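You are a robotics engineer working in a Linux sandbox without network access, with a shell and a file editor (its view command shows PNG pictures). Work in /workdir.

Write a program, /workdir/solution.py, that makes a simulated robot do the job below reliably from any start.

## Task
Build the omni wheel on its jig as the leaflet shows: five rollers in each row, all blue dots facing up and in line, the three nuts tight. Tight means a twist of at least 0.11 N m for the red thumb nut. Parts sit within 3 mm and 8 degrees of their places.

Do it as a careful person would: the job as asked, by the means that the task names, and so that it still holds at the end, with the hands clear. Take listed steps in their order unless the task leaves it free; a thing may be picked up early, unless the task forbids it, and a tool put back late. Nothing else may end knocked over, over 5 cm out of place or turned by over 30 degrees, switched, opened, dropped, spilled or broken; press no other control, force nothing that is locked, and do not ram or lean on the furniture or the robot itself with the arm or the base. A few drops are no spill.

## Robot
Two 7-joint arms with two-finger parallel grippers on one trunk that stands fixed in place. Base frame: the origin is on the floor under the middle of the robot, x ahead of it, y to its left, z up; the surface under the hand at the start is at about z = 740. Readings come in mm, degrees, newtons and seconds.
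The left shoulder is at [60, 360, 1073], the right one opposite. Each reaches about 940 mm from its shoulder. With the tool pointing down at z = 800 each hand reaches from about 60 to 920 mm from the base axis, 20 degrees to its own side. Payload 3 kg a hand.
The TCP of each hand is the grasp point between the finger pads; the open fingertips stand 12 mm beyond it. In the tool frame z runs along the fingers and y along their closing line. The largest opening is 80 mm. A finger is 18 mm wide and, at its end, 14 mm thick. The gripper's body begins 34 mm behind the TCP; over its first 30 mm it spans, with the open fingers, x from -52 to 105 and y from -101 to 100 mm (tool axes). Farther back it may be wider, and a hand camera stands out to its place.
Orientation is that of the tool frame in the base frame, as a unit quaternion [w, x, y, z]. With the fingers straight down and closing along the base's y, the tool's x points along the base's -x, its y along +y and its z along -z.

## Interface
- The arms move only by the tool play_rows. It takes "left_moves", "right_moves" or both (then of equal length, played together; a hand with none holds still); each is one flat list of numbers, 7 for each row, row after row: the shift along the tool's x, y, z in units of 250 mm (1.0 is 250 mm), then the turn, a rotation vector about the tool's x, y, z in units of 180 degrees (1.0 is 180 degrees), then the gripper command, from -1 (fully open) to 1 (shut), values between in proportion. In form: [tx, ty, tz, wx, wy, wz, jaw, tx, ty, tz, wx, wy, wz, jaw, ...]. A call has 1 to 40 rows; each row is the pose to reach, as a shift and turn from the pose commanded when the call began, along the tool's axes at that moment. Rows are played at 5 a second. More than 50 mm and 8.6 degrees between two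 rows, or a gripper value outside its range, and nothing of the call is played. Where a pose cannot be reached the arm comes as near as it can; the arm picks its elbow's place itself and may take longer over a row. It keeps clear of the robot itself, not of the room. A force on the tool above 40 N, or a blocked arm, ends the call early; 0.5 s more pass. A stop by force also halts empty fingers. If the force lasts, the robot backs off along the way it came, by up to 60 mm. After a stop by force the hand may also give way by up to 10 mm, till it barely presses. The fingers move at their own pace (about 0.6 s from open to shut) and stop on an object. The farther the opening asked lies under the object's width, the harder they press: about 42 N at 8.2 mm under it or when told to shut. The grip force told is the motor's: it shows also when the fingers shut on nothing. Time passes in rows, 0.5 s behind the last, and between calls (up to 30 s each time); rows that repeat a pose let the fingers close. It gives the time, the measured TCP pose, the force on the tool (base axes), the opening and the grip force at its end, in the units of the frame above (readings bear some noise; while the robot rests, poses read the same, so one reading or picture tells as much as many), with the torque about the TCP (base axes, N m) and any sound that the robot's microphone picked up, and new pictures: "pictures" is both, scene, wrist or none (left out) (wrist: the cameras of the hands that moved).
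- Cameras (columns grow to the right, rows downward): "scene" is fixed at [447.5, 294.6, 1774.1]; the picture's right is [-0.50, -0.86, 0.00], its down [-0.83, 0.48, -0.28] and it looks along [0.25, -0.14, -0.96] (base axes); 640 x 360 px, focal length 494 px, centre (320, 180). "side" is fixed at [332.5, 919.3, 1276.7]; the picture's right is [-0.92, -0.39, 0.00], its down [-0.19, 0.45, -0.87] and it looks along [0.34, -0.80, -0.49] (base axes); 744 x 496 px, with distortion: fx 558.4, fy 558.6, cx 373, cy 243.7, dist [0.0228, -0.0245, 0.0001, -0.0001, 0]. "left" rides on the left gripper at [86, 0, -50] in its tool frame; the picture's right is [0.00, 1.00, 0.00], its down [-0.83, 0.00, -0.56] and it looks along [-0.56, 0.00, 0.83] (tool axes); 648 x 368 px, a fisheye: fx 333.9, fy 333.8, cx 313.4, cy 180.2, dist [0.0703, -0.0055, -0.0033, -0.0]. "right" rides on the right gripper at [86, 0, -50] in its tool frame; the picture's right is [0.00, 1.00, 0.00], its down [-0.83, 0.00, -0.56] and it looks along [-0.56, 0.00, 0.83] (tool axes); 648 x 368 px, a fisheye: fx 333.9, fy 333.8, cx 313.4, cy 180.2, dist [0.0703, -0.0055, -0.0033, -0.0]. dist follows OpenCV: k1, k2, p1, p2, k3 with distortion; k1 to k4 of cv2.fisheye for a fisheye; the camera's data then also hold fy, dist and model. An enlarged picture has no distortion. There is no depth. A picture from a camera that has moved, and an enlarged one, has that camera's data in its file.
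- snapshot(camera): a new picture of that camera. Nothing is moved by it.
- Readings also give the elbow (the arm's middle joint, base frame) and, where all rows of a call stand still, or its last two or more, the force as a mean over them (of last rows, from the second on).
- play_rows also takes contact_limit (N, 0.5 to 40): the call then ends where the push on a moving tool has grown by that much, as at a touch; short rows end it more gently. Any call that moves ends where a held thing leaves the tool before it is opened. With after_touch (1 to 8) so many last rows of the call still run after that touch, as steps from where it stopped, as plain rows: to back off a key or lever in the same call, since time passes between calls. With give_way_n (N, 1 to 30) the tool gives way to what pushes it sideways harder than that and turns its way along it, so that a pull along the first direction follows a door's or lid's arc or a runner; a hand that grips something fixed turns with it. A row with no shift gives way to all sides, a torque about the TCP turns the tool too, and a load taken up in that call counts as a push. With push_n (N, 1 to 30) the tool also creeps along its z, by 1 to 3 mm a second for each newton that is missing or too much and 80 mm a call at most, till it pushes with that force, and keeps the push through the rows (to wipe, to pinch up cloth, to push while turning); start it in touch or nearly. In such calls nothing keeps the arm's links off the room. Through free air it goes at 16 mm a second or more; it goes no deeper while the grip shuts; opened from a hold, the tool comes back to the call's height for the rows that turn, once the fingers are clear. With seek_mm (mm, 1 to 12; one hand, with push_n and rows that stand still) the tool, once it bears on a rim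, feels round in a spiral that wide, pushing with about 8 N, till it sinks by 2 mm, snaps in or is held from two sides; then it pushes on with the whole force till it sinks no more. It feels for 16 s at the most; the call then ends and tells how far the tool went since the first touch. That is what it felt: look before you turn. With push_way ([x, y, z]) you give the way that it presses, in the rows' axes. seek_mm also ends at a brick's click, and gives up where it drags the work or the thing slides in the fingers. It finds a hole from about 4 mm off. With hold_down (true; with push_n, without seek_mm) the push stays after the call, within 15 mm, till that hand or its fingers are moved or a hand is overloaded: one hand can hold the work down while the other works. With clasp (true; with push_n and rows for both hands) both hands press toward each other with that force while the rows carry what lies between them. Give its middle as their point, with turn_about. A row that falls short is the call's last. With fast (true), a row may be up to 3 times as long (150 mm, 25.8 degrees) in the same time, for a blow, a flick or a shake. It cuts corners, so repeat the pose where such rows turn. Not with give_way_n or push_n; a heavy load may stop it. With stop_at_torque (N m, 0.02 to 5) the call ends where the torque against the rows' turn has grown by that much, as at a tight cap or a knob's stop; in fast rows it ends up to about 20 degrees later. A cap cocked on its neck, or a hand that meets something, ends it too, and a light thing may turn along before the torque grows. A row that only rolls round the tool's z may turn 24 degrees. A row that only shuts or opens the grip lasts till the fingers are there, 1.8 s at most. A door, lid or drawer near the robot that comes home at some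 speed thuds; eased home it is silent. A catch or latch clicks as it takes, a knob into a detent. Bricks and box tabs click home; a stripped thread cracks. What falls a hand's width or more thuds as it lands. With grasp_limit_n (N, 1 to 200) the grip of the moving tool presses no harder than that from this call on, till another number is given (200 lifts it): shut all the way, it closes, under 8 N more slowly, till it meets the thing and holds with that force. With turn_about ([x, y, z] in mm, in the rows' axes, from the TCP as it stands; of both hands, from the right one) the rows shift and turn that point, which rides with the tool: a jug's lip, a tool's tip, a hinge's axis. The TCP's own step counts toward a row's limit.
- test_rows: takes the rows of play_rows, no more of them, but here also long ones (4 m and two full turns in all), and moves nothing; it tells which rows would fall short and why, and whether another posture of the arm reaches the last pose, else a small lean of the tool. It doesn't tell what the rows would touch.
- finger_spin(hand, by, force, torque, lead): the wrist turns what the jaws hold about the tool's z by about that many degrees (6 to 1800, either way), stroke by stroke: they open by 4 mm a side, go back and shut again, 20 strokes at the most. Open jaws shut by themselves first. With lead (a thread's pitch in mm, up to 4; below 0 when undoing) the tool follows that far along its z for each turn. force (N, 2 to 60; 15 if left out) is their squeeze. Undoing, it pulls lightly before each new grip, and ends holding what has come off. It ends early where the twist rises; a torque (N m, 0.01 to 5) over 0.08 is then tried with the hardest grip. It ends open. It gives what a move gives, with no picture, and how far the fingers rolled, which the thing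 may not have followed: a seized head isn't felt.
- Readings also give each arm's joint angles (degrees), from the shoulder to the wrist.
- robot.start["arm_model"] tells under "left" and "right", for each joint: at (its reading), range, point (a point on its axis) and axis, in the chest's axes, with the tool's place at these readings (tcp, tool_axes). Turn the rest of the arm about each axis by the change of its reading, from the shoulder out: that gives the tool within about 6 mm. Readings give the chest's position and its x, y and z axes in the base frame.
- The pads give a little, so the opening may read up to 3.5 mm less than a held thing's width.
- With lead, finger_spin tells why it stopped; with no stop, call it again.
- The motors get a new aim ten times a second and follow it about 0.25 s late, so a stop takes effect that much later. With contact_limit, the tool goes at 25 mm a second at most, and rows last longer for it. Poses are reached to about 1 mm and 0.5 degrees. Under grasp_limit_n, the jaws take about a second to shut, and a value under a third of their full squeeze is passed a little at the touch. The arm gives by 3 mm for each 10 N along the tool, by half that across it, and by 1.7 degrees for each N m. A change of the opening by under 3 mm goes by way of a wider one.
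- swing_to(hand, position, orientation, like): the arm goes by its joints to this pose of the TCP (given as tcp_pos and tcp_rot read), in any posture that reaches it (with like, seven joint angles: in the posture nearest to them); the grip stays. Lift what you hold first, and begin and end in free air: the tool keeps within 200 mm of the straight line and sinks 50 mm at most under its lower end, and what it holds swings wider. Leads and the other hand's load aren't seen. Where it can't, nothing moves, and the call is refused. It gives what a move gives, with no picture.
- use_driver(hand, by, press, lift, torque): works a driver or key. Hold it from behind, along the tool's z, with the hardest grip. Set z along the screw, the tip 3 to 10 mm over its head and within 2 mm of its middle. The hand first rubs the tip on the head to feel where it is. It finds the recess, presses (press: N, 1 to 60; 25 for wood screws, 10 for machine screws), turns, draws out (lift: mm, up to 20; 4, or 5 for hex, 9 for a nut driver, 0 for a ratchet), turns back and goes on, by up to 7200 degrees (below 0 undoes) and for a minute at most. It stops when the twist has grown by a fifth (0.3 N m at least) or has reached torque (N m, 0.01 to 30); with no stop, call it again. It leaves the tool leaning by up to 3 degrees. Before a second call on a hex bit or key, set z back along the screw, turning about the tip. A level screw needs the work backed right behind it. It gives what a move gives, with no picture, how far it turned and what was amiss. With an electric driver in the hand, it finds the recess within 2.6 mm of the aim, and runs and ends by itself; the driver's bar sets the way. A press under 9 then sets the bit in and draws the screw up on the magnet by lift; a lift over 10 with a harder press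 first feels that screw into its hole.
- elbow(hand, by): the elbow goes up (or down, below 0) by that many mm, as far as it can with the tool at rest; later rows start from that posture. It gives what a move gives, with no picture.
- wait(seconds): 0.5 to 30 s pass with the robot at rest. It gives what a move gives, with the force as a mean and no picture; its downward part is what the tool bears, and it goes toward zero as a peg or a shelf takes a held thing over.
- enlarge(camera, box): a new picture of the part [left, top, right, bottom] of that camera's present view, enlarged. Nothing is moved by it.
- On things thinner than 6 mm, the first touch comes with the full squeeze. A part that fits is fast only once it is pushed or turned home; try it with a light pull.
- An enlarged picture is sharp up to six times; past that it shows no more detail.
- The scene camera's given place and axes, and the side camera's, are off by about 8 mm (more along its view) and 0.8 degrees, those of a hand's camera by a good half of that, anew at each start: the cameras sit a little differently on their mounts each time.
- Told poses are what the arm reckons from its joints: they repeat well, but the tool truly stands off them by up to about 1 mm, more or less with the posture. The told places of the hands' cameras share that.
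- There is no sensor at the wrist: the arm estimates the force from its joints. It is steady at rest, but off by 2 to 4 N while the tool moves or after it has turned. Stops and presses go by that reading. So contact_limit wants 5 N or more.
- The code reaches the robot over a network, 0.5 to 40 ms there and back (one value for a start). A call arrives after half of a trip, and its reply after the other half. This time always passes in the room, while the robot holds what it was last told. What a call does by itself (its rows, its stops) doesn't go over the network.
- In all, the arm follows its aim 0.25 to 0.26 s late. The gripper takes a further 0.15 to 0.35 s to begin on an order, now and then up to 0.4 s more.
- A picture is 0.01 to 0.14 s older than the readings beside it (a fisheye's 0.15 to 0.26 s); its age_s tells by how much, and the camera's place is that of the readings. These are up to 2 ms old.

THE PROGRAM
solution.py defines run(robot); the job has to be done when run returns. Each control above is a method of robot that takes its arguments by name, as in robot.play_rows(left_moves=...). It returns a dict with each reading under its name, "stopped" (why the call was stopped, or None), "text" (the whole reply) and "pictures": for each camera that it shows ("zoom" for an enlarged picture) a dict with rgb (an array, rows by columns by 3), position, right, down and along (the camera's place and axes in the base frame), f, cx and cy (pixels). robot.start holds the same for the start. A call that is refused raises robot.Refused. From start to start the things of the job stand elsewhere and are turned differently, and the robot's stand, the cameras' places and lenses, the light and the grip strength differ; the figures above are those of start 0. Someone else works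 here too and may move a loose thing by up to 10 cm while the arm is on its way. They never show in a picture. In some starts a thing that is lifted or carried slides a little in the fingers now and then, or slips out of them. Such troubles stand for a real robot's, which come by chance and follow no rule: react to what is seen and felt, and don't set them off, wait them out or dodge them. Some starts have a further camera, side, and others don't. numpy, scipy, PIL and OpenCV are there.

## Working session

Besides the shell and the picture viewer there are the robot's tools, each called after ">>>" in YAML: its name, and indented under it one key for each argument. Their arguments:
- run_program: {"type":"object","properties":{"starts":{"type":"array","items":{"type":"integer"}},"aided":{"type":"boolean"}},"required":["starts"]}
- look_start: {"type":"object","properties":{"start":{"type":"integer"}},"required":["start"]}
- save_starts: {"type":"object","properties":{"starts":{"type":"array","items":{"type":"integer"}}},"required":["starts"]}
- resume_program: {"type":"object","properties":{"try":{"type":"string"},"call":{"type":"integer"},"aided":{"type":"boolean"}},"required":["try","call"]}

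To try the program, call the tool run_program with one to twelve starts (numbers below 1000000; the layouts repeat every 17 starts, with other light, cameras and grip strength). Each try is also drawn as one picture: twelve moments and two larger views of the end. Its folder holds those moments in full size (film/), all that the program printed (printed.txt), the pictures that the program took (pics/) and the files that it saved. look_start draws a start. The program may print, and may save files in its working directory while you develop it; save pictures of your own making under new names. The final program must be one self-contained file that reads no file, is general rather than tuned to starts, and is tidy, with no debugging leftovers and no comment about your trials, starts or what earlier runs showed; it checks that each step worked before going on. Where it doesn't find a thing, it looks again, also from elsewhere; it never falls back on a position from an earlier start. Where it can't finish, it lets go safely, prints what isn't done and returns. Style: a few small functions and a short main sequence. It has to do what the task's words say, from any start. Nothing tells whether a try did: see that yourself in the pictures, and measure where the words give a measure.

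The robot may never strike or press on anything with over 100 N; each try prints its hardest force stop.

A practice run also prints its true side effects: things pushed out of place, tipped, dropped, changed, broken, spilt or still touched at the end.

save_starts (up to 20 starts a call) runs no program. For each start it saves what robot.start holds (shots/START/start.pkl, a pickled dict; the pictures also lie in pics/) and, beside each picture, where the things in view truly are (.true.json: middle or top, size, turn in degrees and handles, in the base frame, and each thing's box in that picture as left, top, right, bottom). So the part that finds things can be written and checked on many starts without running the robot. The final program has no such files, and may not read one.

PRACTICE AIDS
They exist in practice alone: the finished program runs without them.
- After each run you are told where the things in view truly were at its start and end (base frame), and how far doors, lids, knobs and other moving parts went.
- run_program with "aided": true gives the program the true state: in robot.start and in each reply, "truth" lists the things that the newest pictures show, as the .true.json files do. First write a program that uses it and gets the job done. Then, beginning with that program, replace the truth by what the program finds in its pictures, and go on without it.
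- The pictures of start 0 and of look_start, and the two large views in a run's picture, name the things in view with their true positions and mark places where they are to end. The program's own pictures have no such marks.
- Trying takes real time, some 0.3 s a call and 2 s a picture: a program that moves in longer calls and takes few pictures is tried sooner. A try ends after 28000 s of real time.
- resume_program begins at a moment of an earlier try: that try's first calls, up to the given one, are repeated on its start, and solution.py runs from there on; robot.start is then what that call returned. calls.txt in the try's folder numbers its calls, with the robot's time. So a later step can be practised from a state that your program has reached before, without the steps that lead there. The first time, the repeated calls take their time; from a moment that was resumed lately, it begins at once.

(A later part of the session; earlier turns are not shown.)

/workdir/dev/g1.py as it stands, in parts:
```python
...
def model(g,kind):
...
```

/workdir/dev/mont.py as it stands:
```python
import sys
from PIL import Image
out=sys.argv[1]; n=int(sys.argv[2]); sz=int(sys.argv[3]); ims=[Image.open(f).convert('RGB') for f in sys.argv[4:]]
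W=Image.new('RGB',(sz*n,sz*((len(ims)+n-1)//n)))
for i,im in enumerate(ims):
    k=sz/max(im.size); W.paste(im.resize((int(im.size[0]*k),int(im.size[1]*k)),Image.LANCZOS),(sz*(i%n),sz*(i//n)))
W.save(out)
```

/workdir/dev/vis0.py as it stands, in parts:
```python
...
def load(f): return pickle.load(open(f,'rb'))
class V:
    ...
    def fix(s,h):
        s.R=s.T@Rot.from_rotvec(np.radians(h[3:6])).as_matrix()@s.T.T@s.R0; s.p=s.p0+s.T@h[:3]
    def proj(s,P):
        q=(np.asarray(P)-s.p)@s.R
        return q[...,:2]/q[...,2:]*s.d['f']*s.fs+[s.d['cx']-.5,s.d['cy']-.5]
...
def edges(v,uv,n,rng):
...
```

>>> run_program:
  starts: [1,5,16]
  aided: true

```text
start 1: the program crashed; ended at 7 s after 5 calls; force stops 0; side effects: none; picture: runs/004_start1/film.png
truly, at the start (base frame, mm): orange middle plate middle [747.0, 220.0, 774.0], turned -90.0 degrees; silver side plate middle [748.0, -160.0, 767.0], turned -90.0 degrees; black roller middle [387.0, 152.0, 751.0], turned 24.0 degrees; black roller middle [841.0, 204.0, 759.0], turned -108.0 degrees; black roller middle [747.0, 334.0, 759.0], turned -94.0 degrees; black roller middle [452.0, 34.0, 751.0], turned 41.0 degrees; black roller middle [697.0, 339.0, 759.0], turned -123.0 degrees; black roller middle [508.0, 196.0, 759.0], turned 67.0 degrees; black roller middle [510.0, -165.0, 759.0], turned 160.0 degrees; black roller middle [542.0, -246.0, 759.0], turned -66.0 degrees; black roller middle [792.0, 71.0, 759.0], turned 9.0 degrees; black roller middle [409.0, -174.0, 751.0], turned -92.0 degrees; red thumb nut middle [445.0, 141.0, 745.0], turned 91.0 degrees; red thumb nut middle [644.0, 114.0, 753.0], turned 155.0 degrees; red thumb nut middle [828.0, -2.0, 753.0], turned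 -91.0 degrees; silver wheel hub middle [674.0, 30.0, 791.0], turned -90.0 degrees
truly, at the end (base frame, mm): orange middle plate middle [747.0, 220.0, 774.0], turned -90.0 degrees; silver side plate middle [748.0, -160.0, 767.0], turned -90.0 degrees; black roller middle [387.0, 152.0, 751.0], turned 24.0 degrees; black roller middle [841.0, 204.0, 759.0], turned -108.0 degrees; black roller middle [747.0, 334.0, 759.0], turned -94.0 degrees; black roller middle [452.0, 34.0, 751.0], turned 41.0 degrees; black roller middle [697.0, 339.0, 759.0], turned -123.0 degrees; black roller middle [508.0, 196.0, 759.0], turned 67.0 degrees; black roller middle [510.0, -165.0, 759.0], turned 160.0 degrees; black roller middle [542.0, -246.0, 759.0], turned -66.0 degrees; black roller middle [792.0, 71.0, 759.0], turned 9.0 degrees; black roller middle [409.0, -174.0, 751.0], turned -92.0 degrees; red thumb nut middle [445.0, 141.0, 745.0], turned 91.0 degrees; red thumb nut middle [644.0, 114.0, 753.0], turned 155.0 degrees; red thumb nut middle [828.0, -2.0, 753.0], turned -91.0 degrees; silver wheel hub middle [674.0, 30.0, 791.0], turned -90.0 degrees
w left t 7.4 cmd [450. 150. 900.] err [-0.2 -0.4  0.1] [-0.   -0.04  0.  ] F [ 0.6 -0.4  0.1] T [0.21, 0.03, -0.11] w 69.9 0.1 J [11.9, 10.2, 12.9, 131.2, 9.1, 62.0, 19.1]
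Traceback (most recent call last):
  File "solution.py", line 87, in run
    zoomat(A,A.pos,{70:150,33:105,14:75}[w],f'{A.n}_fing{w}')
    ~~~~~~^^^^^^^^^^^^^^^^^^^^^^^^^^^^^^^^^^^^^^^^^^^^^^^^^^^
  File "solution.py", line 78, in zoomat
    return zoom(arm.r,arm.n,[u-half,v-half,u+half,v+half],name,dict(pos=arm.pos,rot=arm.rot,w=arm.width))
  File "solution.py", line 67, in zoom
    r=robot.enlarge(camera=cam,box=[int(round(b)) for b in box]); p=r['pictures']['zoom']
Refused: 481 is not a number from 0 to 368

start 5: the program crashed; ended at 8 s after 5 calls; force stops 0; side effects: none; picture: runs/004_start5/film.png
truly, at the start (base frame, mm): orange middle plate middle [747.0, 170.0, 774.0], turned -90.0 degrees; silver side plate middle [748.0, -210.0, 767.0], turned -90.0 degrees; black roller middle [640.0, 242.0, 759.0], turned -112.0 degrees; black roller middle [511.0, 126.0, 759.0], turned -32.0 degrees; black roller middle [582.0, 222.0, 759.0], turned 101.0 degrees; black roller middle [642.0, 393.0, 751.0], turned -69.0 degrees; black roller middle [473.0, 155.0, 751.0], turned 143.0 degrees; black roller middle [624.0, 87.0, 759.0], turned -24.0 degrees; black roller middle [464.0, -60.0, 751.0], turned 129.0 degrees; black roller middle [458.0, -128.0, 751.0], turned 104.0 degrees; black roller middle [786.0, -21.0, 759.0], turned -119.0 degrees; black roller middle [572.0, -371.0, 755.0], turned 97.0 degrees; red thumb nut middle [715.0, 338.0, 745.0], turned 180.0 degrees; red thumb nut middle [431.0, 236.0, 745.0], turned 160.0 degrees; red thumb nut middle [523.0, -263.0, 753.0], turned -32.0 degrees; silver wheel hub middle [674.0, -20.0, 791.0], turned -90.0 degrees
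truly, at the end (base frame, mm): orange middle plate middle [747.0, 170.0, 774.0], turned -90.0 degrees; silver side plate middle [748.0, -210.0, 767.0], turned -90.0 degrees; black roller middle [640.0, 242.0, 759.0], turned -112.0 degrees; black roller middle [511.0, 126.0, 759.0], turned -32.0 degrees; black roller middle [582.0, 222.0, 759.0], turned 101.0 degrees; black roller middle [642.0, 393.0, 751.0], turned -69.0 degrees; black roller middle [473.0, 155.0, 751.0], turned 143.0 degrees; black roller middle [624.0, 87.0, 759.0], turned -24.0 degrees; black roller middle [464.0, -60.0, 751.0], turned 129.0 degrees; black roller middle [458.0, -128.0, 751.0], turned 104.0 degrees; black roller middle [786.0, -21.0, 759.0], turned -119.0 degrees; black roller middle [572.0, -371.0, 755.0], turned 97.0 degrees; red thumb nut middle [715.0, 338.0, 745.0], turned 180.0 degrees; red thumb nut middle [431.0, 236.0, 745.0], turned 160.0 degrees; red thumb nut middle [523.0, -263.0, 753.0], turned -32.0 degrees; silver wheel hub middle [674.0, -20.0, 791.0], turned -90.0 degrees
w left t 7.6 cmd [450. 150. 900.] err [-0.1  0.1 -0.2] [-0.05 -0.04 -0.22] F [-1.7  2.5  1.3] T [-0.17, -0.36, 0.17] w 70.1 0.0 J [12.4, 10.2, 12.3, 131.3, 9.2, 61.9, 18.7]
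Traceback (most recent call last):
  File "solution.py", line 87, in run
    zoomat(A,A.pos,{70:150,33:105,14:75}[w],f'{A.n}_fing{w}')
    ~~~~~~^^^^^^^^^^^^^^^^^^^^^^^^^^^^^^^^^^^^^^^^^^^^^^^^^^^
  File "solution.py", line 78, in zoomat
    return zoom(arm.r,arm.n,[u-half,v-half,u+half,v+half],name,dict(pos=arm.pos,rot=arm.rot,w=arm.width))
  File "solution.py", line 67, in zoom
    r=robot.enlarge(camera=cam,box=[int(round(b)) for b in box]); p=r['pictures']['zoom']
Refused: 481 is not a number from 0 to 368

start 16: the program crashed; ended at 8 s after 5 calls; force stops 0; side effects: none; picture: runs/004_start16/film.png
truly, at the start (base frame, mm): orange middle plate middle [747.0, 170.0, 774.0], turned -90.0 degrees; silver side plate middle [748.0, -210.0, 767.0], turned -90.0 degrees; black roller middle [471.0, 320.0, 751.0], turned -141.0 degrees; black roller middle [517.0, 128.0, 759.0], turned -134.0 degrees; black roller middle [460.0, 215.0, 751.0], turned 82.0 degrees; black roller middle [646.0, 289.0, 759.0], turned 149.0 degrees; black roller middle [559.0, 350.0, 751.0], turned 46.0 degrees; black roller middle [458.0, -195.0, 751.0], turned 50.0 degrees; black roller middle [578.0, -328.0, 759.0], turned -14.0 degrees; black roller middle [471.0, -50.0, 751.0], turned 155.0 degrees; black roller middle [688.0, -324.0, 759.0], turned -57.0 degrees; black roller middle [614.0, -241.0, 759.0], turned -109.0 degrees; red thumb nut middle [554.0, -57.0, 753.0], turned -71.0 degrees; red thumb nut middle [540.0, -267.0, 753.0], turned 44.0 degrees; red thumb nut middle [812.0, -71.0, 753.0], turned -137.0 degrees; silver wheel hub middle [674.0, -20.0, 791.0], turned -90.0 degrees
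truly, at the end (base frame, mm): orange middle plate middle [747.0, 170.0, 774.0], turned -90.0 degrees; silver side plate middle [748.0, -210.0, 767.0], turned -90.0 degrees; black roller middle [471.0, 320.0, 751.0], turned -141.0 degrees; black roller middle [517.0, 128.0, 759.0], turned -134.0 degrees; black roller middle [460.0, 215.0, 751.0], turned 82.0 degrees; black roller middle [646.0, 289.0, 759.0], turned 149.0 degrees; black roller middle [559.0, 350.0, 751.0], turned 46.0 degrees; black roller middle [458.0, -195.0, 751.0], turned 50.0 degrees; black roller middle [578.0, -328.0, 759.0], turned -14.0 degrees; black roller middle [471.0, -50.0, 751.0], turned 155.0 degrees; black roller middle [688.0, -324.0, 759.0], turned -57.0 degrees; black roller middle [614.0, -241.0, 759.0], turned -109.0 degrees; red thumb nut middle [554.0, -57.0, 753.0], turned -71.0 degrees; red thumb nut middle [540.0, -267.0, 753.0], turned 44.0 degrees; red thumb nut middle [812.0, -71.0, 753.0], turned -137.0 degrees; silver wheel hub middle [674.0, -20.0, 791.0], turned -90.0 degrees
w left t 7.5 cmd [450. 150. 900.] err [-0.3 -0.3  0.2] [-0.09  0.18  0.14] F [-1.1  1.3  0.4] T [-0.16, -0.02, 0.02] w 69.8 0.0 J [10.9, 10.2, 13.8, 131.2, 9.1, 62.1, 19.2]
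Traceback (most recent call last):
  File "solution.py", line 87, in run
    zoomat(A,A.pos,{70:150,33:105,14:75}[w],f'{A.n}_fing{w}')
    ~~~~~~^^^^^^^^^^^^^^^^^^^^^^^^^^^^^^^^^^^^^^^^^^^^^^^^^^^
  File "solution.py", line 78, in zoomat
    return zoom(arm.r,arm.n,[u-half,v-half,u+half,v+half],name,dict(pos=arm.pos,rot=arm.rot,w=arm.width))
  File "solution.py", line 67, in zoom
    r=robot.enlarge(camera=cam,box=[int(round(b)) for b in box]); p=r['pictures']['zoom']
Refused: 481 is not a number from 0 to 368
```

```bash
cd /workdir; ls runs; cut -c1-220 runs/004*/printed.txt
```

```text
002_start0
003_start0
004_start1
004_start16
004_start5
w left t 7.4 cmd [450. 150. 900.] err [-0.2 -0.4  0.1] [-0.   -0.04  0.  ] F [ 0.6 -0.4  0.1] T [0.21, 0.03, -0.11] w 69.9 0.1 J [11.9, 10.2, 12.9, 131.2, 9.1, 62.0, 19.1]
Traceback (most recent call last):
  File "solution.py", line 87, in run
    zoomat(A,A.pos,{70:150,33:105,14:75}[w],f'{A.n}_fing{w}')
    ~~~~~~^^^^^^^^^^^^^^^^^^^^^^^^^^^^^^^^^^^^^^^^^^^^^^^^^^^
  File "solution.py", line 78, in zoomat
    return zoom(arm.r,arm.n,[u-half,v-half,u+half,v+half],name,dict(pos=arm.pos,rot=arm.rot,w=arm.width))
  File "solution.py", line 67, in zoom
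    r=robot.enlarge(camera=cam,box=[int(round(b)) for b in box]); p=r['pictures']['zoom']
Refused: 481 is not a number from 0 to 368
w left t 7.5 cmd [450. 150. 900.] err [-0.3 -0.3  0.2] [-0.09  0.18  0.14] F [-1.1  1.3  0.4] T [-0.16, -0.02, 0.02] w 69.8 0.0 J [10.9, 10.2, 13.8, 131.2, 9.1, 62.1, 19.2]
Traceback (most recent call last):
  File "solution.py", line 87, in run
    zoomat(A,A.pos,{70:150,33:105,14:75}[w],f'{A.n}_fing{w}')
    ~~~~~~^^^^^^^^^^^^^^^^^^^^^^^^^^^^^^^^^^^^^^^^^^^^^^^^^^^
  File "solution.py", line 78, in zoomat
    return zoom(arm.r,arm.n,[u-half,v-half,u+half,v+half],name,dict(pos=arm.pos,rot=arm.rot,w=arm.width))
  File "solution.py", line 67, in zoom
    r=robot.enlarge(camera=cam,box=[int(round(b)) for b in box]); p=r['pictures']['zoom']
Refused: 481 is not a number from 0 to 368
w left t 7.6 cmd [450. 150. 900.] err [-0.1  0.1 -0.2] [-0.05 -0.04 -0.22] F [-1.7  2.5  1.3] T [-0.17, -0.36, 0.17] w 70.1 0.0 J [12.4, 10.2, 12.3, 131.3, 9.2, 61.9, 18.7]
Traceback (most recent call last):
  File "solution.py", line 87, in run
    zoomat(A,A.pos,{70:150,33:105,14:75}[w],f'{A.n}_fing{w}')
    ~~~~~~^^^^^^^^^^^^^^^^^^^^^^^^^^^^^^^^^^^^^^^^^^^^^^^^^^^
  File "solution.py", line 78, in zoomat
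    return zoom(arm.r,arm.n,[u-half,v-half,u+half,v+half],name,dict(pos=arm.pos,rot=arm.rot,w=arm.width))
  File "solution.py", line 67, in zoom
    r=robot.enlarge(camera=cam,box=[int(round(b)) for b in box]); p=r['pictures']['zoom']
Refused: 481 is not a number from 0 to 368
```

```bash
cd /workdir; sed -i 's/box=\[int(round(b)) for b in box\])/box=[int(round(b)) for b in np.clip(box,0,[648,368,648,368])])/' dev/lib0.py; cat dev/lib0.py dev/e3.py > solution.py
```

```text
(no output)
```

>>> run_program:
  starts: [1,5]
  aided: true

```text
start 1: the program ran to its end; ended at 140 s after 112 calls; force stops 0; side effects: none; picture: runs/005_start1/film.png
truly, at the start (base frame, mm): orange middle plate middle [747.0, 220.0, 774.0], turned -90.0 degrees; silver side plate middle [748.0, -160.0, 767.0], turned -90.0 degrees; black roller middle [387.0, 152.0, 751.0], turned 24.0 degrees; black roller middle [841.0, 204.0, 759.0], turned -108.0 degrees; black roller middle [747.0, 334.0, 759.0], turned -94.0 degrees; black roller middle [452.0, 34.0, 751.0], turned 41.0 degrees; black roller middle [697.0, 339.0, 759.0], turned -123.0 degrees; black roller middle [508.0, 196.0, 759.0], turned 67.0 degrees; black roller middle [510.0, -165.0, 759.0], turned 160.0 degrees; black roller middle [542.0, -246.0, 759.0], turned -66.0 degrees; black roller middle [792.0, 71.0, 759.0], turned 9.0 degrees; black roller middle [409.0, -174.0, 751.0], turned -92.0 degrees; red thumb nut middle [445.0, 141.0, 745.0], turned 91.0 degrees; red thumb nut middle [644.0, 114.0, 753.0], turned 155.0 degrees; red thumb nut middle [828.0, -2.0, 753.0], turned -91.0 degrees; silver wheel hub middle [674.0, 30.0, 791.0], turned -90.0 degrees
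truly, at the end (base frame, mm): orange middle plate middle [747.0, 220.0, 774.0], turned -90.0 degrees; silver side plate middle [748.0, -160.0, 767.0], turned -90.0 degrees; black roller middle [387.0, 152.0, 751.0], turned 24.0 degrees; black roller middle [841.0, 204.0, 759.0], turned -108.0 degrees; black roller middle [747.0, 334.0, 759.0], turned -94.0 degrees; black roller middle [452.0, 34.0, 751.0], turned 41.0 degrees; black roller middle [697.0, 339.0, 759.0], turned -123.0 degrees; black roller middle [508.0, 196.0, 759.0], turned 67.0 degrees; black roller middle [510.0, -165.0, 759.0], turned 160.0 degrees; black roller middle [542.0, -246.0, 759.0], turned -66.0 degrees; black roller middle [792.0, 71.0, 759.0], turned 9.0 degrees; black roller middle [409.0, -174.0, 751.0], turned -92.0 degrees; red thumb nut middle [445.0, 141.0, 745.0], turned 91.0 degrees; red thumb nut middle [644.0, 114.0, 753.0], turned 155.0 degrees; red thumb nut middle [828.0, -2.0, 753.0], turned -91.0 degrees; silver wheel hub middle [674.0, 30.0, 791.0], turned -90.0 degrees
d [689.3  30.  896.4] err [-0.79 -0.6   0.11] [ 0.07 -0.08 -0.25] F [-1.4 -0.9 -0.4] T [0.13, 0.27, -0.11] w 14.0 0.0 J [26.7, 67.2, 6.3, 35.6, 4.2, 94.7, 30.0]
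 right t 108.3 cmd [602.1  30.  872.1] err [-0.6  -0.9  -0.41] [0.2  0.04 0.16] F [-1.5 -0.3 -1.4] T [0.17, -0.29, 0.19] w 14.0 0.1 J [50.6, 30.9, -15.5, 114.5, -25.3, 17.1, 61.5]
  waited right t 109.8 cmd [602.1  30.  872.1] err [-0.4  -0.8  -0.41] [0.09 0.04 0.14] F [-1.5  0.1 -1.1] T [0.15, -0.24, 0.16] w 14.0 0.0 J [50.6, 30.9, -15.4, 114.4, -25.2, 17.3, 61.4]
 right t 112.2 cmd [618.4 -68.1 913.1] err [-0.18 -0.53  0.38] [0.18 0.16 0.09] F [-2.2 -1.2 -2. ] T [0.19, -0.11, -0.04] w 14.0 0.0 J [-10.5, 25.4, 36.9, 122.0, -6.6, 21.4, -32.7]
  waited right t 113.7 cmd [618.4 -68.1 913.1] err [-0.18 -0.23  0.48] [ 0.2   0.17 -0.01] F [-2.1 -0.2 -1.4] T [0.07, -0.09, 0.03] w 14.0 0.1 J [-10.4, 25.4, 36.8, 122.0, -6.6, 21.4, -32.6]
 right t 116.1 cmd [648.3  30.  894.2] err [-0.18 -0.5  -0.3 ] [-0.23 -0.23 -0.11] F [-0.9 -1.1 -1.2] T [0.03, -0.14, 0.07] w 14.0 0.1 J [23.6, 39.4, 12.2, 88.6, -10.0, 53.1, 39.3]
  waited right t 117.7 cmd [648.3  30.  894.2] err [-0.18 -0.6  -0.2 ] [-0.11 -0.23 -0.  ] F [-1.5 -1.7 -1. ] T [0.08, -0.17, 0.07] w 14.0 0.0 J [23.6, 39.3, 12.3, 88.6, -10.0, 53.0, 39.2]
fine right t 118.5 cmd [653.3  33.  890.2] err [-0.08 -1.    0.1 ] [-0.11 -0.23 -0.  ] F [-1.8 -0.8 -0.6] T [0.0, -0.14, 0.09] w 14.0 0.1 J [23.8, 40.7, 12.1, 86.8, -10.1, 53.4, 39.1]
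fine [-0.38  0.5  -0.2 ] [ 0.23  0.46 -0.  ]
fine [ 1.02 -0.2   0.2 ] [-0.11 -0.23 -0.  ]
fine [-0.48  0.6   0.1 ] [-0.11 -0.23 -0.  ]
fine [-0.08 -0.4   0.  ] [ 0.23  0.34 -0.  ]
step [ 0.02 -0.4   0.1 ] [ 0.23  0.34 -0.  ] [-1.  -2.  -1.2]
step [ 0.02 -0.4   0.1 ] [ 0.23  0.34 -0.  ] [-1.1 -1.9 -0.9]
step [ 0.92 -0.2   0.1 ] [ 0.23  0.34 -0.  ] [-1.4 -0.8 -0.7]
step [ 1.02 -0.2   0.3 ] [ 0.23  0.34 -0.  ] [-1.5 -1.2 -0.8]
step [0.62 1.   0.1 ] [ 0.23  0.34 -0.  ] [-1.9 -2.   0.7]
step [0.72 1.   0.1 ] [ 0.23  0.34 -0.  ] [-1.7 -2.2  0.6]
step [0.72 1.   0.1 ] [ 0.23  0.34 -0.  ] [-1.9 -2.2  0.8]
step [ 0.22 -0.2   0.4 ] [ 0.23  0.34 -0.  ] [-0.7  0.3 -0.8]
step [ 0.12 -0.2   0.2 ] [ 0.23  0.34 -0.  ] [-1.5  0.2 -0.6]
step [ 0.12 -0.2   0.2 ] [ 0.23  0.34 -0.  ] [-1.3  0.3 -0.6]
down [-0.08 -0.4  -5.  ] [ 0.23  0.34 -0.  ] [-1.2 -0.5  0. ]
down [-0.18 -0.2  -9.9 ] [ 0.23  0.34 -0.  ] [-1.6 -0.5 -0.2]
down [  0.12  -0.3  -14.7 ] [ 0.23  0.34 -0.  ] [-4.3 -0.4 -0.9]
down [ -0.08  -0.1  -20.2 ] [ 0.23  0.34 -0.  ] [-2.9 -0.8 -1.2]

start 5: the program ran to its end; ended at 142 s after 112 calls; force stops 0; side effects: none; picture: runs/005_start5/film.png
truly, at the start (base frame, mm): orange middle plate middle [747.0, 170.0, 774.0], turned -90.0 degrees; silver side plate middle [748.0, -210.0, 767.0], turned -90.0 degrees; black roller middle [640.0, 242.0, 759.0], turned -112.0 degrees; black roller middle [511.0, 126.0, 759.0], turned -32.0 degrees; black roller middle [582.0, 222.0, 759.0], turned 101.0 degrees; black roller middle [642.0, 393.0, 751.0], turned -69.0 degrees; black roller middle [473.0, 155.0, 751.0], turned 143.0 degrees; black roller middle [624.0, 87.0, 759.0], turned -24.0 degrees; black roller middle [464.0, -60.0, 751.0], turned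 129.0 degrees; black roller middle [458.0, -128.0, 751.0], turned 104.0 degrees; black roller middle [786.0, -21.0, 759.0], turned -119.0 degrees; black roller middle [572.0, -371.0, 755.0], turned 97.0 degrees; red thumb nut middle [715.0, 338.0, 745.0], turned 180.0 degrees; red thumb nut middle [431.0, 236.0, 745.0], turned 160.0 degrees; red thumb nut middle [523.0, -263.0, 753.0], turned -32.0 degrees; silver wheel hub middle [674.0, -20.0, 791.0], turned -90.0 degrees
truly, at the end (base frame, mm): orange middle plate middle [747.0, 170.0, 774.0], turned -90.0 degrees; silver side plate middle [748.0, -210.0, 767.0], turned -90.0 degrees; black roller middle [640.0, 242.0, 759.0], turned -112.0 degrees; black roller middle [511.0, 126.0, 759.0], turned -32.0 degrees; black roller middle [582.0, 222.0, 759.0], turned 101.0 degrees; black roller middle [642.0, 393.0, 751.0], turned -69.0 degrees; black roller middle [473.0, 155.0, 751.0], turned 143.0 degrees; black roller middle [624.0, 87.0, 759.0], turned -24.0 degrees; black roller middle [464.0, -60.0, 751.0], turned 129.0 degrees; black roller middle [458.0, -128.0, 751.0], turned 104.0 degrees; black roller middle [786.0, -21.0, 759.0], turned -119.0 degrees; black roller middle [572.0, -371.0, 755.0], turned 97.0 degrees; red thumb nut middle [715.0, 338.0, 745.0], turned 180.0 degrees; red thumb nut middle [431.0, 236.0, 745.0], turned 160.0 degrees; red thumb nut middle [523.0, -263.0, 753.0], turned -32.0 degrees; silver wheel hub middle [674.0, -20.0, 791.0], turned -90.0 degrees
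5.7, 27.2]
  waited right t 108.3 cmd [689.3 -20.  896.4] err [ 0.31 -0.7   0.01] [ 0.09 -0.19 -0.13] F [-0.7 -0.8  0.1] T [0.18, -0.01, -0.08] w 13.9 0.2 J [20.3, 55.6, 10.1, 56.8, 0.7, 85.6, 27.3]
 right t 110.5 cmd [602.1 -20.  872.1] err [ 0.   -0.8  -0.21] [ 0.25  0.04 -0.06] F [ 0.8  1.1 -0.2] T [0.13, -0.01, -0.26] w 13.9 0.1 J [43.5, 27.0, -12.7, 120.4, -32.7, 14.1, 63.9]
  waited right t 112.0 cmd [602.1 -20.  872.1] err [ 0.1  -0.8  -0.01] [ 0.25  0.04 -0.06] F [ 0.5  1.5 -0.6] T [0.12, 0.0, -0.19] w 13.9 0.0 J [43.5, 27.0, -12.7, 120.4, -32.6, 14.2, 63.9]
 right t 114.4 cmd [ 618.4 -118.1  913.1] err [ 0.12 -0.73  0.38] [-0.06  0.15 -0.03] F [ 3.4  0.4 -0.9] T [-0.03, 0.34, 0.08] w 13.9 0.1 J [-23.4, 25.0, 44.8, 125.8, -10.2, 21.5, -34.6]
  waited right t 115.9 cmd [ 618.4 -118.1  913.1] err [ 0.12 -0.53  0.58] [-0.05  0.18 -0.18] F [ 2.9  0.5 -1.1] T [-0.01, 0.33, 0.09] w 13.9 0.0 J [-23.3, 25.0, 44.7, 125.8, -10.2, 21.4, -34.5]
 right t 118.3 cmd [648.3 -20.  894.2] err [-0.28 -0.7   0.2 ] [ 0.11  0.23 -0.11] F [0.4 1.6 0.4] T [-0.21, 0.18, -0.1] w 13.9 0.0 J [14.0, 35.7, 18.5, 96.0, -13.7, 50.6, 38.1]
  waited right t 119.8 cmd [648.3 -20.  894.2] err [-0.18 -0.6   0.1 ] [ 0.11  0.11 -0.  ] F [0.4 1.1 0. ] T [-0.11, 0.26, -0.12] w 13.9 0.0 J [14.0, 35.7, 18.6, 96.1, -13.7, 50.5, 38.1]
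fine right t 120.6 cmd [653.3 -17.  890.2] err [-0.08 -0.3   0.5 ] [ 0.11  0.23 -0.  ] F [ 1.3 -0.4  1.5] T [0.15, 0.15, 0.1] w 13.9 0.1 J [14.4, 37.1, 18.3, 94.3, -13.9, 50.9, 38.1]
fine [-0.08 -0.2   0.4 ] [-0.34 -0.11 -0.  ]
fine [ 0.82  0.2  -1.1 ] [ 0.46 -0.34 -0.  ]
fine [-0.28 -0.4   0.2 ] [ 0.11  0.11 -0.  ]
fine [-0.68  0.1   0.2 ] [-0.34  0.23 -0.  ]
step [-0.68  0.1   0.3 ] [-0.34  0.23 -0.  ] [1.  0.1 0.2]
step [0.12 0.9  0.3 ] [-0.34  0.23 -0.  ] [0.6 0.8 0.4]
step [0.12 0.9  0.4 ] [-0.34  0.23 -0.  ] [0.6 0.3 0.1]
step [0.32 1.   1.4 ] [-0.34  0.23 -0.  ] [0.8 0.  0.7]
step [0.92 1.3  1.1 ] [-0.34  0.23 -0.  ] [0.8 0.4 0.5]
step [1.02 1.3  1.3 ] [-0.34  0.23 -0.  ] [0.6 0.4 0.6]
step [0.22 0.9  0.4 ] [-0.34  0.23 -0.  ] [1.3 0.2 1.1]
step [0.22 0.9  0.6 ] [-0.34  0.23 -0.  ] [0.8 0.2 0.9]
step [0.22 0.9  0.5 ] [-0.34  0.23 -0.  ] [0.8 0.4 0.8]
step [-0.68  0.2   0.7 ] [-0.34  0.23 -0.  ] [1.  0.1 0.2]
down [-0.48  0.4  -4.7 ] [-0.34  0.23 -0.  ] [-0.2  0.  -0.1]
down [-0.68  0.4  -9.5 ] [-0.34  0.23 -0.  ] [0.4 0.  0.8]
down [ -0.38   0.4  -14.9 ] [-0.34  0.23 -0.  ] [-0.3  0.5  0.5]
down [ -0.48   0.3  -19.5 ] [-0.34  0.23 -0.  ] [ 1.2  0.3 -1. ]
```

```bash
cd /workdir; ls runs; cut -c1-190 runs/005_start1/printed.txt | head -44
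```

```text
002_start0
003_start0
004_start1
004_start16
004_start5
005_start1
005_start5
w left t 7.4 cmd [450. 150. 900.] err [-0.2 -0.4  0.1] [-0.   -0.04  0.  ] F [ 0.6 -0.4  0.1] T [0.21, 0.03, -0.11] w 69.9 0.1 J [11.9, 10.2, 12.9, 131.2, 9.1, 62.0, 19.1]
w left t 9.6 cmd [450. 150. 900.] err [-0.2 -0.4  0.1] [-0.   -0.04  0.  ] F [ 0.7 -0.4  0.2] T [0.21, 0.0, -0.09] w 33.0 0.0 J [11.9, 10.2, 12.9, 131.2, 9.1, 62.0, 19.1]
w left t 11.7 cmd [450. 150. 900.] err [-0.2 -0.4  0.1] [-0.   -0.04  0.  ] F [ 0.8 -0.4  0.3] T [0.21, 0.04, -0.11] w 14.0 0.1 J [11.9, 10.2, 12.9, 131.2, 9.1, 62.0, 19.1]
 left t 13.7 cmd [648.3  30.  894.2] err [-0.08  0.2   0.  ] [-0.23  0.11 -0.34] F [-1.4  0.3 -1.1] T [-0.14, -0.25, -0.1] w 14.0 0.0 J [21.4, 33.8, 9.0, 97.6, -6.4, 49.1, 32.8]
  waited left t 15.3 cmd [648.3  30.  894.2] err [ 0.02  0.1  -0.2 ] [-0.23 -0.   -0.34] F [-1.2  0.2 -0.7] T [-0.1, -0.16, -0.12] w 14.0 0.1 J [21.4, 33.8, 9.0, 97.6, -6.4, 49.0, 32.8]
 left t 17.9 cmd [665.9  55.1 894.2] err [ 0.44 -0.11  0.  ] [ 0.19 -0.13 -0.05] F [-0.4  0.9 -4.5] T [-0.12, -0.38, 0.06] w 14.0 0.1 J [9.1, 36.0, 20.5, 96.2, -15.6, 50.6, -34.0]
  waited left t 19.4 cmd [665.9  55.1 894.2] err [ 0.34 -0.21  0.1 ] [ 0.19 -0.13 -0.05] F [-0.3  1.3 -4.8] T [-0.17, -0.44, 0.18] w 14.0 0.0 J [9.1, 35.9, 20.5, 96.2, -15.6, 50.6, -34.0]
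 left t 22.0 cmd [695.5  47.2 894.2] err [ 0.33  0.32 -0.1 ] [-0.18 -0.19 -0.01] F [ 0.6  3.6 -6.5] T [-0.37, -0.44, 0.02] w 14.0 0.1 J [1.4, 44.1, 31.5, 86.9, -25.8, 56.2, -99.9]
  waited left t 23.5 cmd [695.5  47.2 894.2] err [ 0.23  0.22 -0.2 ] [-0.18 -0.19 -0.01] F [ 0.8  3.8 -6.5] T [-0.35, -0.42, 0.07] w 14.0 0.0 J [1.4, 44.0, 31.5, 86.9, -25.8, 56.2, -99.8]
 left t 27.9 cmd [614.5  30.  943.8] err [ 0.34 -0.6   0.04] [-0.   -0.11  0.11] F [ 0.8 -0.3 -1.3] T [0.04, -0.07, 0.03] w 14.0 0.1 J [21.1, 24.9, 10.7, 104.2, -5.8, 51.4, 34.6]
  waited left t 29.4 cmd [614.5  30.  943.8] err [ 0.34 -0.6   0.04] [-0.   -0.11 -0.  ] F [ 0.5 -0.3 -1.3] T [0.03, -0.13, 0.04] w 14.0 0.1 J [21.1, 24.9, 10.8, 104.1, -5.9, 51.4, 34.5]
 left t 32.0 cmd [665.9   4.9 894.2] err [-0.36 -0.19 -0.2 ] [ 0.13 -0.19  0.05] F [ 0.  -1.3  3.9] T [0.03, 0.24, -0.08] w 14.0 0.1 J [32.1, 38.1, -2.0, 89.7, 1.2, 52.1, 99.8]
  waited left t 33.5 cmd [665.9   4.9 894.2] err [-0.26 -0.19 -0.1 ] [ 0.13 -0.19  0.05] F [ 0.1 -1.3  3.9] T [0.0, 0.27, -0.12] w 14.0 0.1 J [32.1, 38.1, -1.9, 89.7, 1.2, 52.1, 99.7]
 left t 36.3 cmd [689.3  30.  896.4] err [0.31 0.5  0.01] [-0.13  0.04 -0.09] F [-0.1 -1.  -1.3] T [0.04, -0.07, -0.11] w 14.0 0.0 J [18.0, 54.9, 12.7, 58.5, -1.4, 85.3, 27.3]
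  waited left t 37.9 cmd [689.3  30.  896.4] err [0.41 0.6  0.11] [-0.11  0.04  0.02] F [-0.4 -0.9 -1.3] T [0.06, 0.04, -0.08] w 14.0 0.1 J [18.0, 54.9, 12.7, 58.5, -1.3, 85.3, 27.4]
 left t 39.9 cmd [602.1  30.  872.1] err [-0.3  -0.6  -0.21] [-0.09 -0.07 -0.14] F [-0.6  0.8  0.1] T [-0.04, -0.09, -0.07] w 14.0 0.0 J [37.9, 26.2, -8.1, 120.9, -38.5, 14.5, 67.1]
  waited left t 41.4 cmd [602.1  30.  872.1] err [ 0.   -0.3  -0.41] [ 0.02  0.04 -0.11] F [-0.8  0.9  0.3] T [-0.1, -0.14, -0.02] w 14.0 0.1 J [37.8, 26.2, -8.0, 120.9, -38.4, 14.7, 66.9]
 left t 43.8 cmd [618.4 128.1 913.1] err [0.62 0.23 0.08] [-0.    0.05  0.04] F [-1.5  1.5 -2.6] T [-0.23, -0.65, -0.07] w 14.0 0.1 J [-28.2, 26.3, 48.4, 126.3, -14.5, 21.5, -32.5]
  waited left t 45.3 cmd [618.4 128.1 913.1] err [ 0.52  0.03 -0.02] [-0.    0.05  0.04] F [-1.7  1.6 -2.6] T [-0.1, -0.53, -0.08] w 14.0 0.0 J [-28.2, 26.3, 48.3, 126.3, -14.5, 21.5, -32.4]
 left t 47.7 cmd [648.3  30.  894.2] err [ 0.02 -0.2  -0.1 ] [0.   0.11 0.11] F [0.  0.3 0. ] T [-0.04, -0.13, -0.11] w 14.0 0.1 J [10.5, 35.7, 21.8, 97.1, -16.2, 50.5, 39.0]
  waited left t 49.2 cmd [648.3  30.  894.2] err [ 0.12 -0.1   0.  ] [-0.11  0.11 -0.  ] F [ 0.4  0.  -0.1] T [-0.04, -0.02, -0.06] w 14.0 0.0 J [10.4, 35.6, 21.8, 97.1, -16.2, 50.4, 38.9]
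fine left t 50.0 cmd [653.3  33.  890.2] err [ 0.42 -0.3  -0.3 ] [-0.11  0.11 -0.  ] F [-0.4 -0.3  0.1] T [-0.02, -0.2, -0.12] w 14.0 0.2 J [10.3, 36.6, 21.5, 96.2, -16.3, 50.4, 38.5]
fine [0.22 0.5  0.7 ] [-0.11  0.11 -0.  ]
fine [-0.48 -1.   -0.4 ] [ 0.11 -0.46 -0.  ]
fine [ 0.12  0.3  -0.5 ] [-0.11  0.11 -0.  ]
fine [0.22 0.3  0.5 ] [-0.11  0.11 -0.  ]
step [0.22 0.4  0.5 ] [-0.11  0.11 -0.  ] [ 0.4 -0.1 -0.8]
step [0.22 0.4  0.5 ] [-0.11  0.11 -0.  ] [ 0.4  0.  -0.8]
step [0.22 0.4  0.5 ] [-0.11  0.11 -0.  ] [ 0.3 -0.2 -0.8]
step [1.22 1.   1.6 ] [-0.11  0.11 -0.  ] [ 0.4 -0.4 -1.2]
step [0.82 1.7  1.6 ] [-0.11  0.11 -0.  ] [ 0.7 -0.6 -1.1]
step [0.82 1.7  1.6 ] [-0.11  0.11 -0.  ] [ 0.6 -0.7 -1. ]
step [0.92 0.7  1.6 ] [-0.11  0.11 -0.  ] [ 0.6 -0.5 -0.9]
step [0.62 0.8  0.9 ] [-0.11  0.11 -0.  ] [ 0.1 -0.4 -0.8]
step [0.52 0.8  0.9 ] [-0.11  0.11 -0.  ] [ 0.1 -0.2 -0.8]
step [0.52 0.8  0.9 ] [-0.11  0.11 -0.  ] [ 0.1 -0.3 -0.8]
down [ 0.02  0.5  -4.2 ] [-0.11  0.11 -0.  ] [-0.1  0.   0.3]
down [ 0.02  0.7  -9.1 ] [-0.11  0.11 -0.  ] [-0.8  0.   0.7]
down [  0.22   0.9  -14.6 ] [-0.11  0.11 -0.  ] [-1.  -0.1  0.7]
down [ -0.08   0.6  -19.5 ] [-0.11  0.11 -0.  ] [-1.1 -0.5  0.3]
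w right t 75.2 cmd [ 450. -150.  900.] err [-0.3 -0.5  0. ] [ 0.   -0.04  0.  ] F [-0.5 -1.6  0. ] T [0.12, 0.2, 0.06] w 69.9 0.0 J [22.3, 9.9, 2.3, 131.2, 11.1, 62.3, 17.5]
w right t 77.4 cmd [ 450. -150.  900.] err [-0.3 -0.5  0.1] [ 0.   -0.04  0.  ] F [-0.2 -1.6 -0.4] T [0.1, 0.26, -0.01] w 33.0 0.1 J [22.3, 9.9, 2.3, 131.2, 11.1, 62.3, 17.5]
w right t 79.6 cmd [ 450. -150.  900.] err [-0.3 -0.5  0.1] [ 0.   -0.04  0.  ] F [ 0.2 -2.2 -0.2] T [0.19, 0.24, -0.02] w 14.0 0.1 J [22.3, 9.9, 2.3, 131.2, 11.1, 62.3, 17.5]
 right t 82.0 cmd [648.3  30.  894.2] err [-0.28 -0.4  -0.2 ] [ 0.23 -0.    0.11] F [-1.4 -1.  -0.5] T [-0.03, -0.05, 0.03] w 14.0 0.1 J [32.3, 38.7, 1.5, 88.7, -1.0, 52.5, 33.9]
```

```bash
cd /workdir; cat > dev/g3.py <<'E'
import sys; sys.path.insert(0,'dev')
from g1 import *
np.set_printoptions(suppress=True,linewidth=200)
g=np.array([60.35,17.65,30.08,51,2.25,24.75,21,2.75,21.55,60,4.42,11.87])
P,T=model(g,'hub')
W=lambda x,P:Rot.from_rotvec(np.radians(x[3:])).apply(P)+x[:3]
def fit6(v,c0):
    best=None
    d=(c0-v.p)/np.linalg.norm(c0-v.p)
    # coarse
    gm=np.linalg.norm(np.stack(np.gradient(v.img,axis=(0,1))),axis=(0,3)); gm=cv2.GaussianBlur(np.minimum(gm,8),(0,0),2)
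    C=[c0+dd*d+a*v.R[:,0]+b*v.R[:,1] for dd in np.arange(-12,13,3) for a in np.arange(-10,11,1.) for b in np.arange(-10,11,1.)]
    uv=v.proj(P[None,::2]+np.array(C)[:,None]).astype(np.float32)
    sc=cv2.remap(gm,uv[...,0],uv[...,1],cv2.INTER_LINEAR).sum(1)
    x=np.r_[C[sc.argmax()],0,0,0]
    for rng in (6,4,3,2,2):
        uv=v.proj(W(x,P)); t=v.proj(W(x,P+.1*T))-uv; t/=np.linalg.norm(t,axis=1)[:,None]; nn=np.c_[-t[:,1],t[:,0]]
        e,ok=edges(v,uv,nn,rng)
        f=lambda x:np.r_[((v.proj(W(x,P))-e)*nn).sum(1)[ok],x[3:]*.1]
        x=least_squares(f,x,loss='cauchy',f_scale=rng/5).x
    return x,(np.abs(f(x))<.7).sum()/len(P)
HE={}
for st,hub in ((1,[675,30,779]),(5,[675,-20,779])):
  for arm in ('left','right'):
    vs=[V(load(f'runs/005_start{st}/{arm}_{n}.pkl')) for n in [f'hub{i}' for i in range(9)]+['early']]
    for v in vs: v.x,v.sc=fit6(v,np.array(hub,float))
    def f(z):
        out=[]
        for v in vs:
            v.fix(z[:6]); D=v.R@v.R0.T
            c=D@(v.x[:3]-v.p0)+v.p; r=(Rot.from_matrix(D)*Rot.from_rotvec(np.radians(v.x[3:]))).as_rotvec(degrees=True)
            out+=list(c-z[6:9])+list((r-[0,0,z[9]])*3)
        return np.array(out)
    z=least_squares(f,np.zeros(10)).x; print(st,arm,z.round(2)); print(np.c_[f(z).reshape(-1,6)/[1,1,1,3,3,3],[v.sc for v in vs]].round(2))
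    HE[st,arm]=z[:6]
pickle.dump(HE,open('/tmp/HE.pkl','wb'))
E
python3 dev/g3.py; cd runs; python3 ../dev/mont.py /tmp/a.png 2 800 005_start1/left_fing70.png 005_start1/left_fing33.png 005_start5/right_fing33.png 005_start5/right_fing14.png
```

```text
1 left [  0.62  -2.89  -0.34  -0.27  -0.08  -0.27 674.97  31.16 779.62   0.12]
[[-0.   -0.11 -0.19 -0.01  0.07  0.01  0.91]
 [-0.12 -0.14  0.17 -0.11  0.12 -0.01  0.91]
 [-0.14  0.09  0.11 -0.18  0.12  0.02  0.92]
 [-0.08 -0.09 -0.3  -0.    0.03 -0.01  0.94]
 [-0.3  -0.    0.05  0.01  0.23 -0.01  0.9 ]
 [-0.08 -0.17  0.18 -0.09  0.15 -0.07  0.89]
 [ 0.14  0.31 -0.08  0.06 -0.02  0.05  0.91]
 [ 0.26  0.49  0.14 -0.1   0.06  0.03  0.97]
 [ 0.26 -0.22 -0.04 -0.01  0.07  0.01  0.92]
 [ 0.06 -0.16 -0.04 -0.09 -0.08 -0.02  0.92]]
1 right [  1.09  -2.57   4.13  -0.14  -0.11  -0.34 674.12  30.19 777.91   0.1 ]
[[ 0.1  -0.1  -0.05 -0.04  0.06 -0.01  0.9 ]
 [-0.07  0.25 -0.03  0.06  0.19  0.02  0.89]
 [ 0.09 -0.01  0.08  0.14  0.16 -0.02  0.85]
 [ 0.12  0.18 -0.16 -0.02 -0.02  0.    0.92]
 [-0.06  0.06  0.02 -0.12  0.14  0.    0.9 ]
 [-0.17 -0.06  0.41 -0.03  0.13  0.03  0.88]
 [-0.03 -0.03 -0.21 -0.05  0.03 -0.02  0.89]
 [-0.27 -0.   -0.05  0.03  0.11  0.01  0.9 ]
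 [-0.21 -0.01 -0.15 -0.02  0.08  0.    0.9 ]
 [ 0.5  -0.26  0.13 -0.01 -0.05 -0.03  0.91]]
5 left [  1.7    2.71   0.44   0.37   0.52   0.28 673.23 -20.51 778.14   0.02]
[[-0.12 -0.03  0.02  0.04 -0.02 -0.01  0.91]
 [-0.07 -0.08  0.07  0.08  0.1  -0.02  0.91]
 [ 0.16  0.07 -0.06  0.1  -0.04  0.02  0.9 ]
 [ 0.12  0.15 -0.07  0.07 -0.07  0.    0.93]
 [-0.25  0.14  0.07  0.05 -0.04  0.01  0.92]
 [-0.    0.11  0.14  0.05  0.02  0.07  0.89]
 [ 0.08 -0.04 -0.04  0.03 -0.04 -0.01  0.92]
 [-0.18 -0.1  -0.56  0.06  0.04 -0.05  0.95]
 [ 0.07 -0.2   0.08  0.04 -0.02 -0.01  0.91]
 [ 0.2  -0.01  0.36 -0.04 -0.14 -0.01  0.92]]
5 right [  2.66  -2.15  -2.89   0.04   0.06  -0.07 674.85 -19.89 778.34   0.06]
[[ 0.01  0.05 -0.03  0.03  0.    0.01  0.91]
 [ 0.08  0.11  0.2   0.04  0.04  0.02  0.9 ]
 [-0.05  0.07  0.07  0.16 -0.12 -0.01  0.88]
 [-0.09  0.19 -0.08  0.06 -0.02  0.01  0.95]
 [ 0.18 -0.13 -0.19  0.09  0.13 -0.01  0.91]
 [-0.04  0.11  0.13  0.03  0.09  0.03  0.88]
 [ 0.01 -0.13 -0.01  0.05 -0.04 -0.02  0.91]
 [ 0.06 -0.1  -0.1   0.05 -0.04 -0.01  0.92]
 [ 0.03  0.13  0.34  0.03  0.01  0.    0.9 ]
 [-0.2  -0.32 -0.32  0.07 -0.09 -0.02  0.91]]
```

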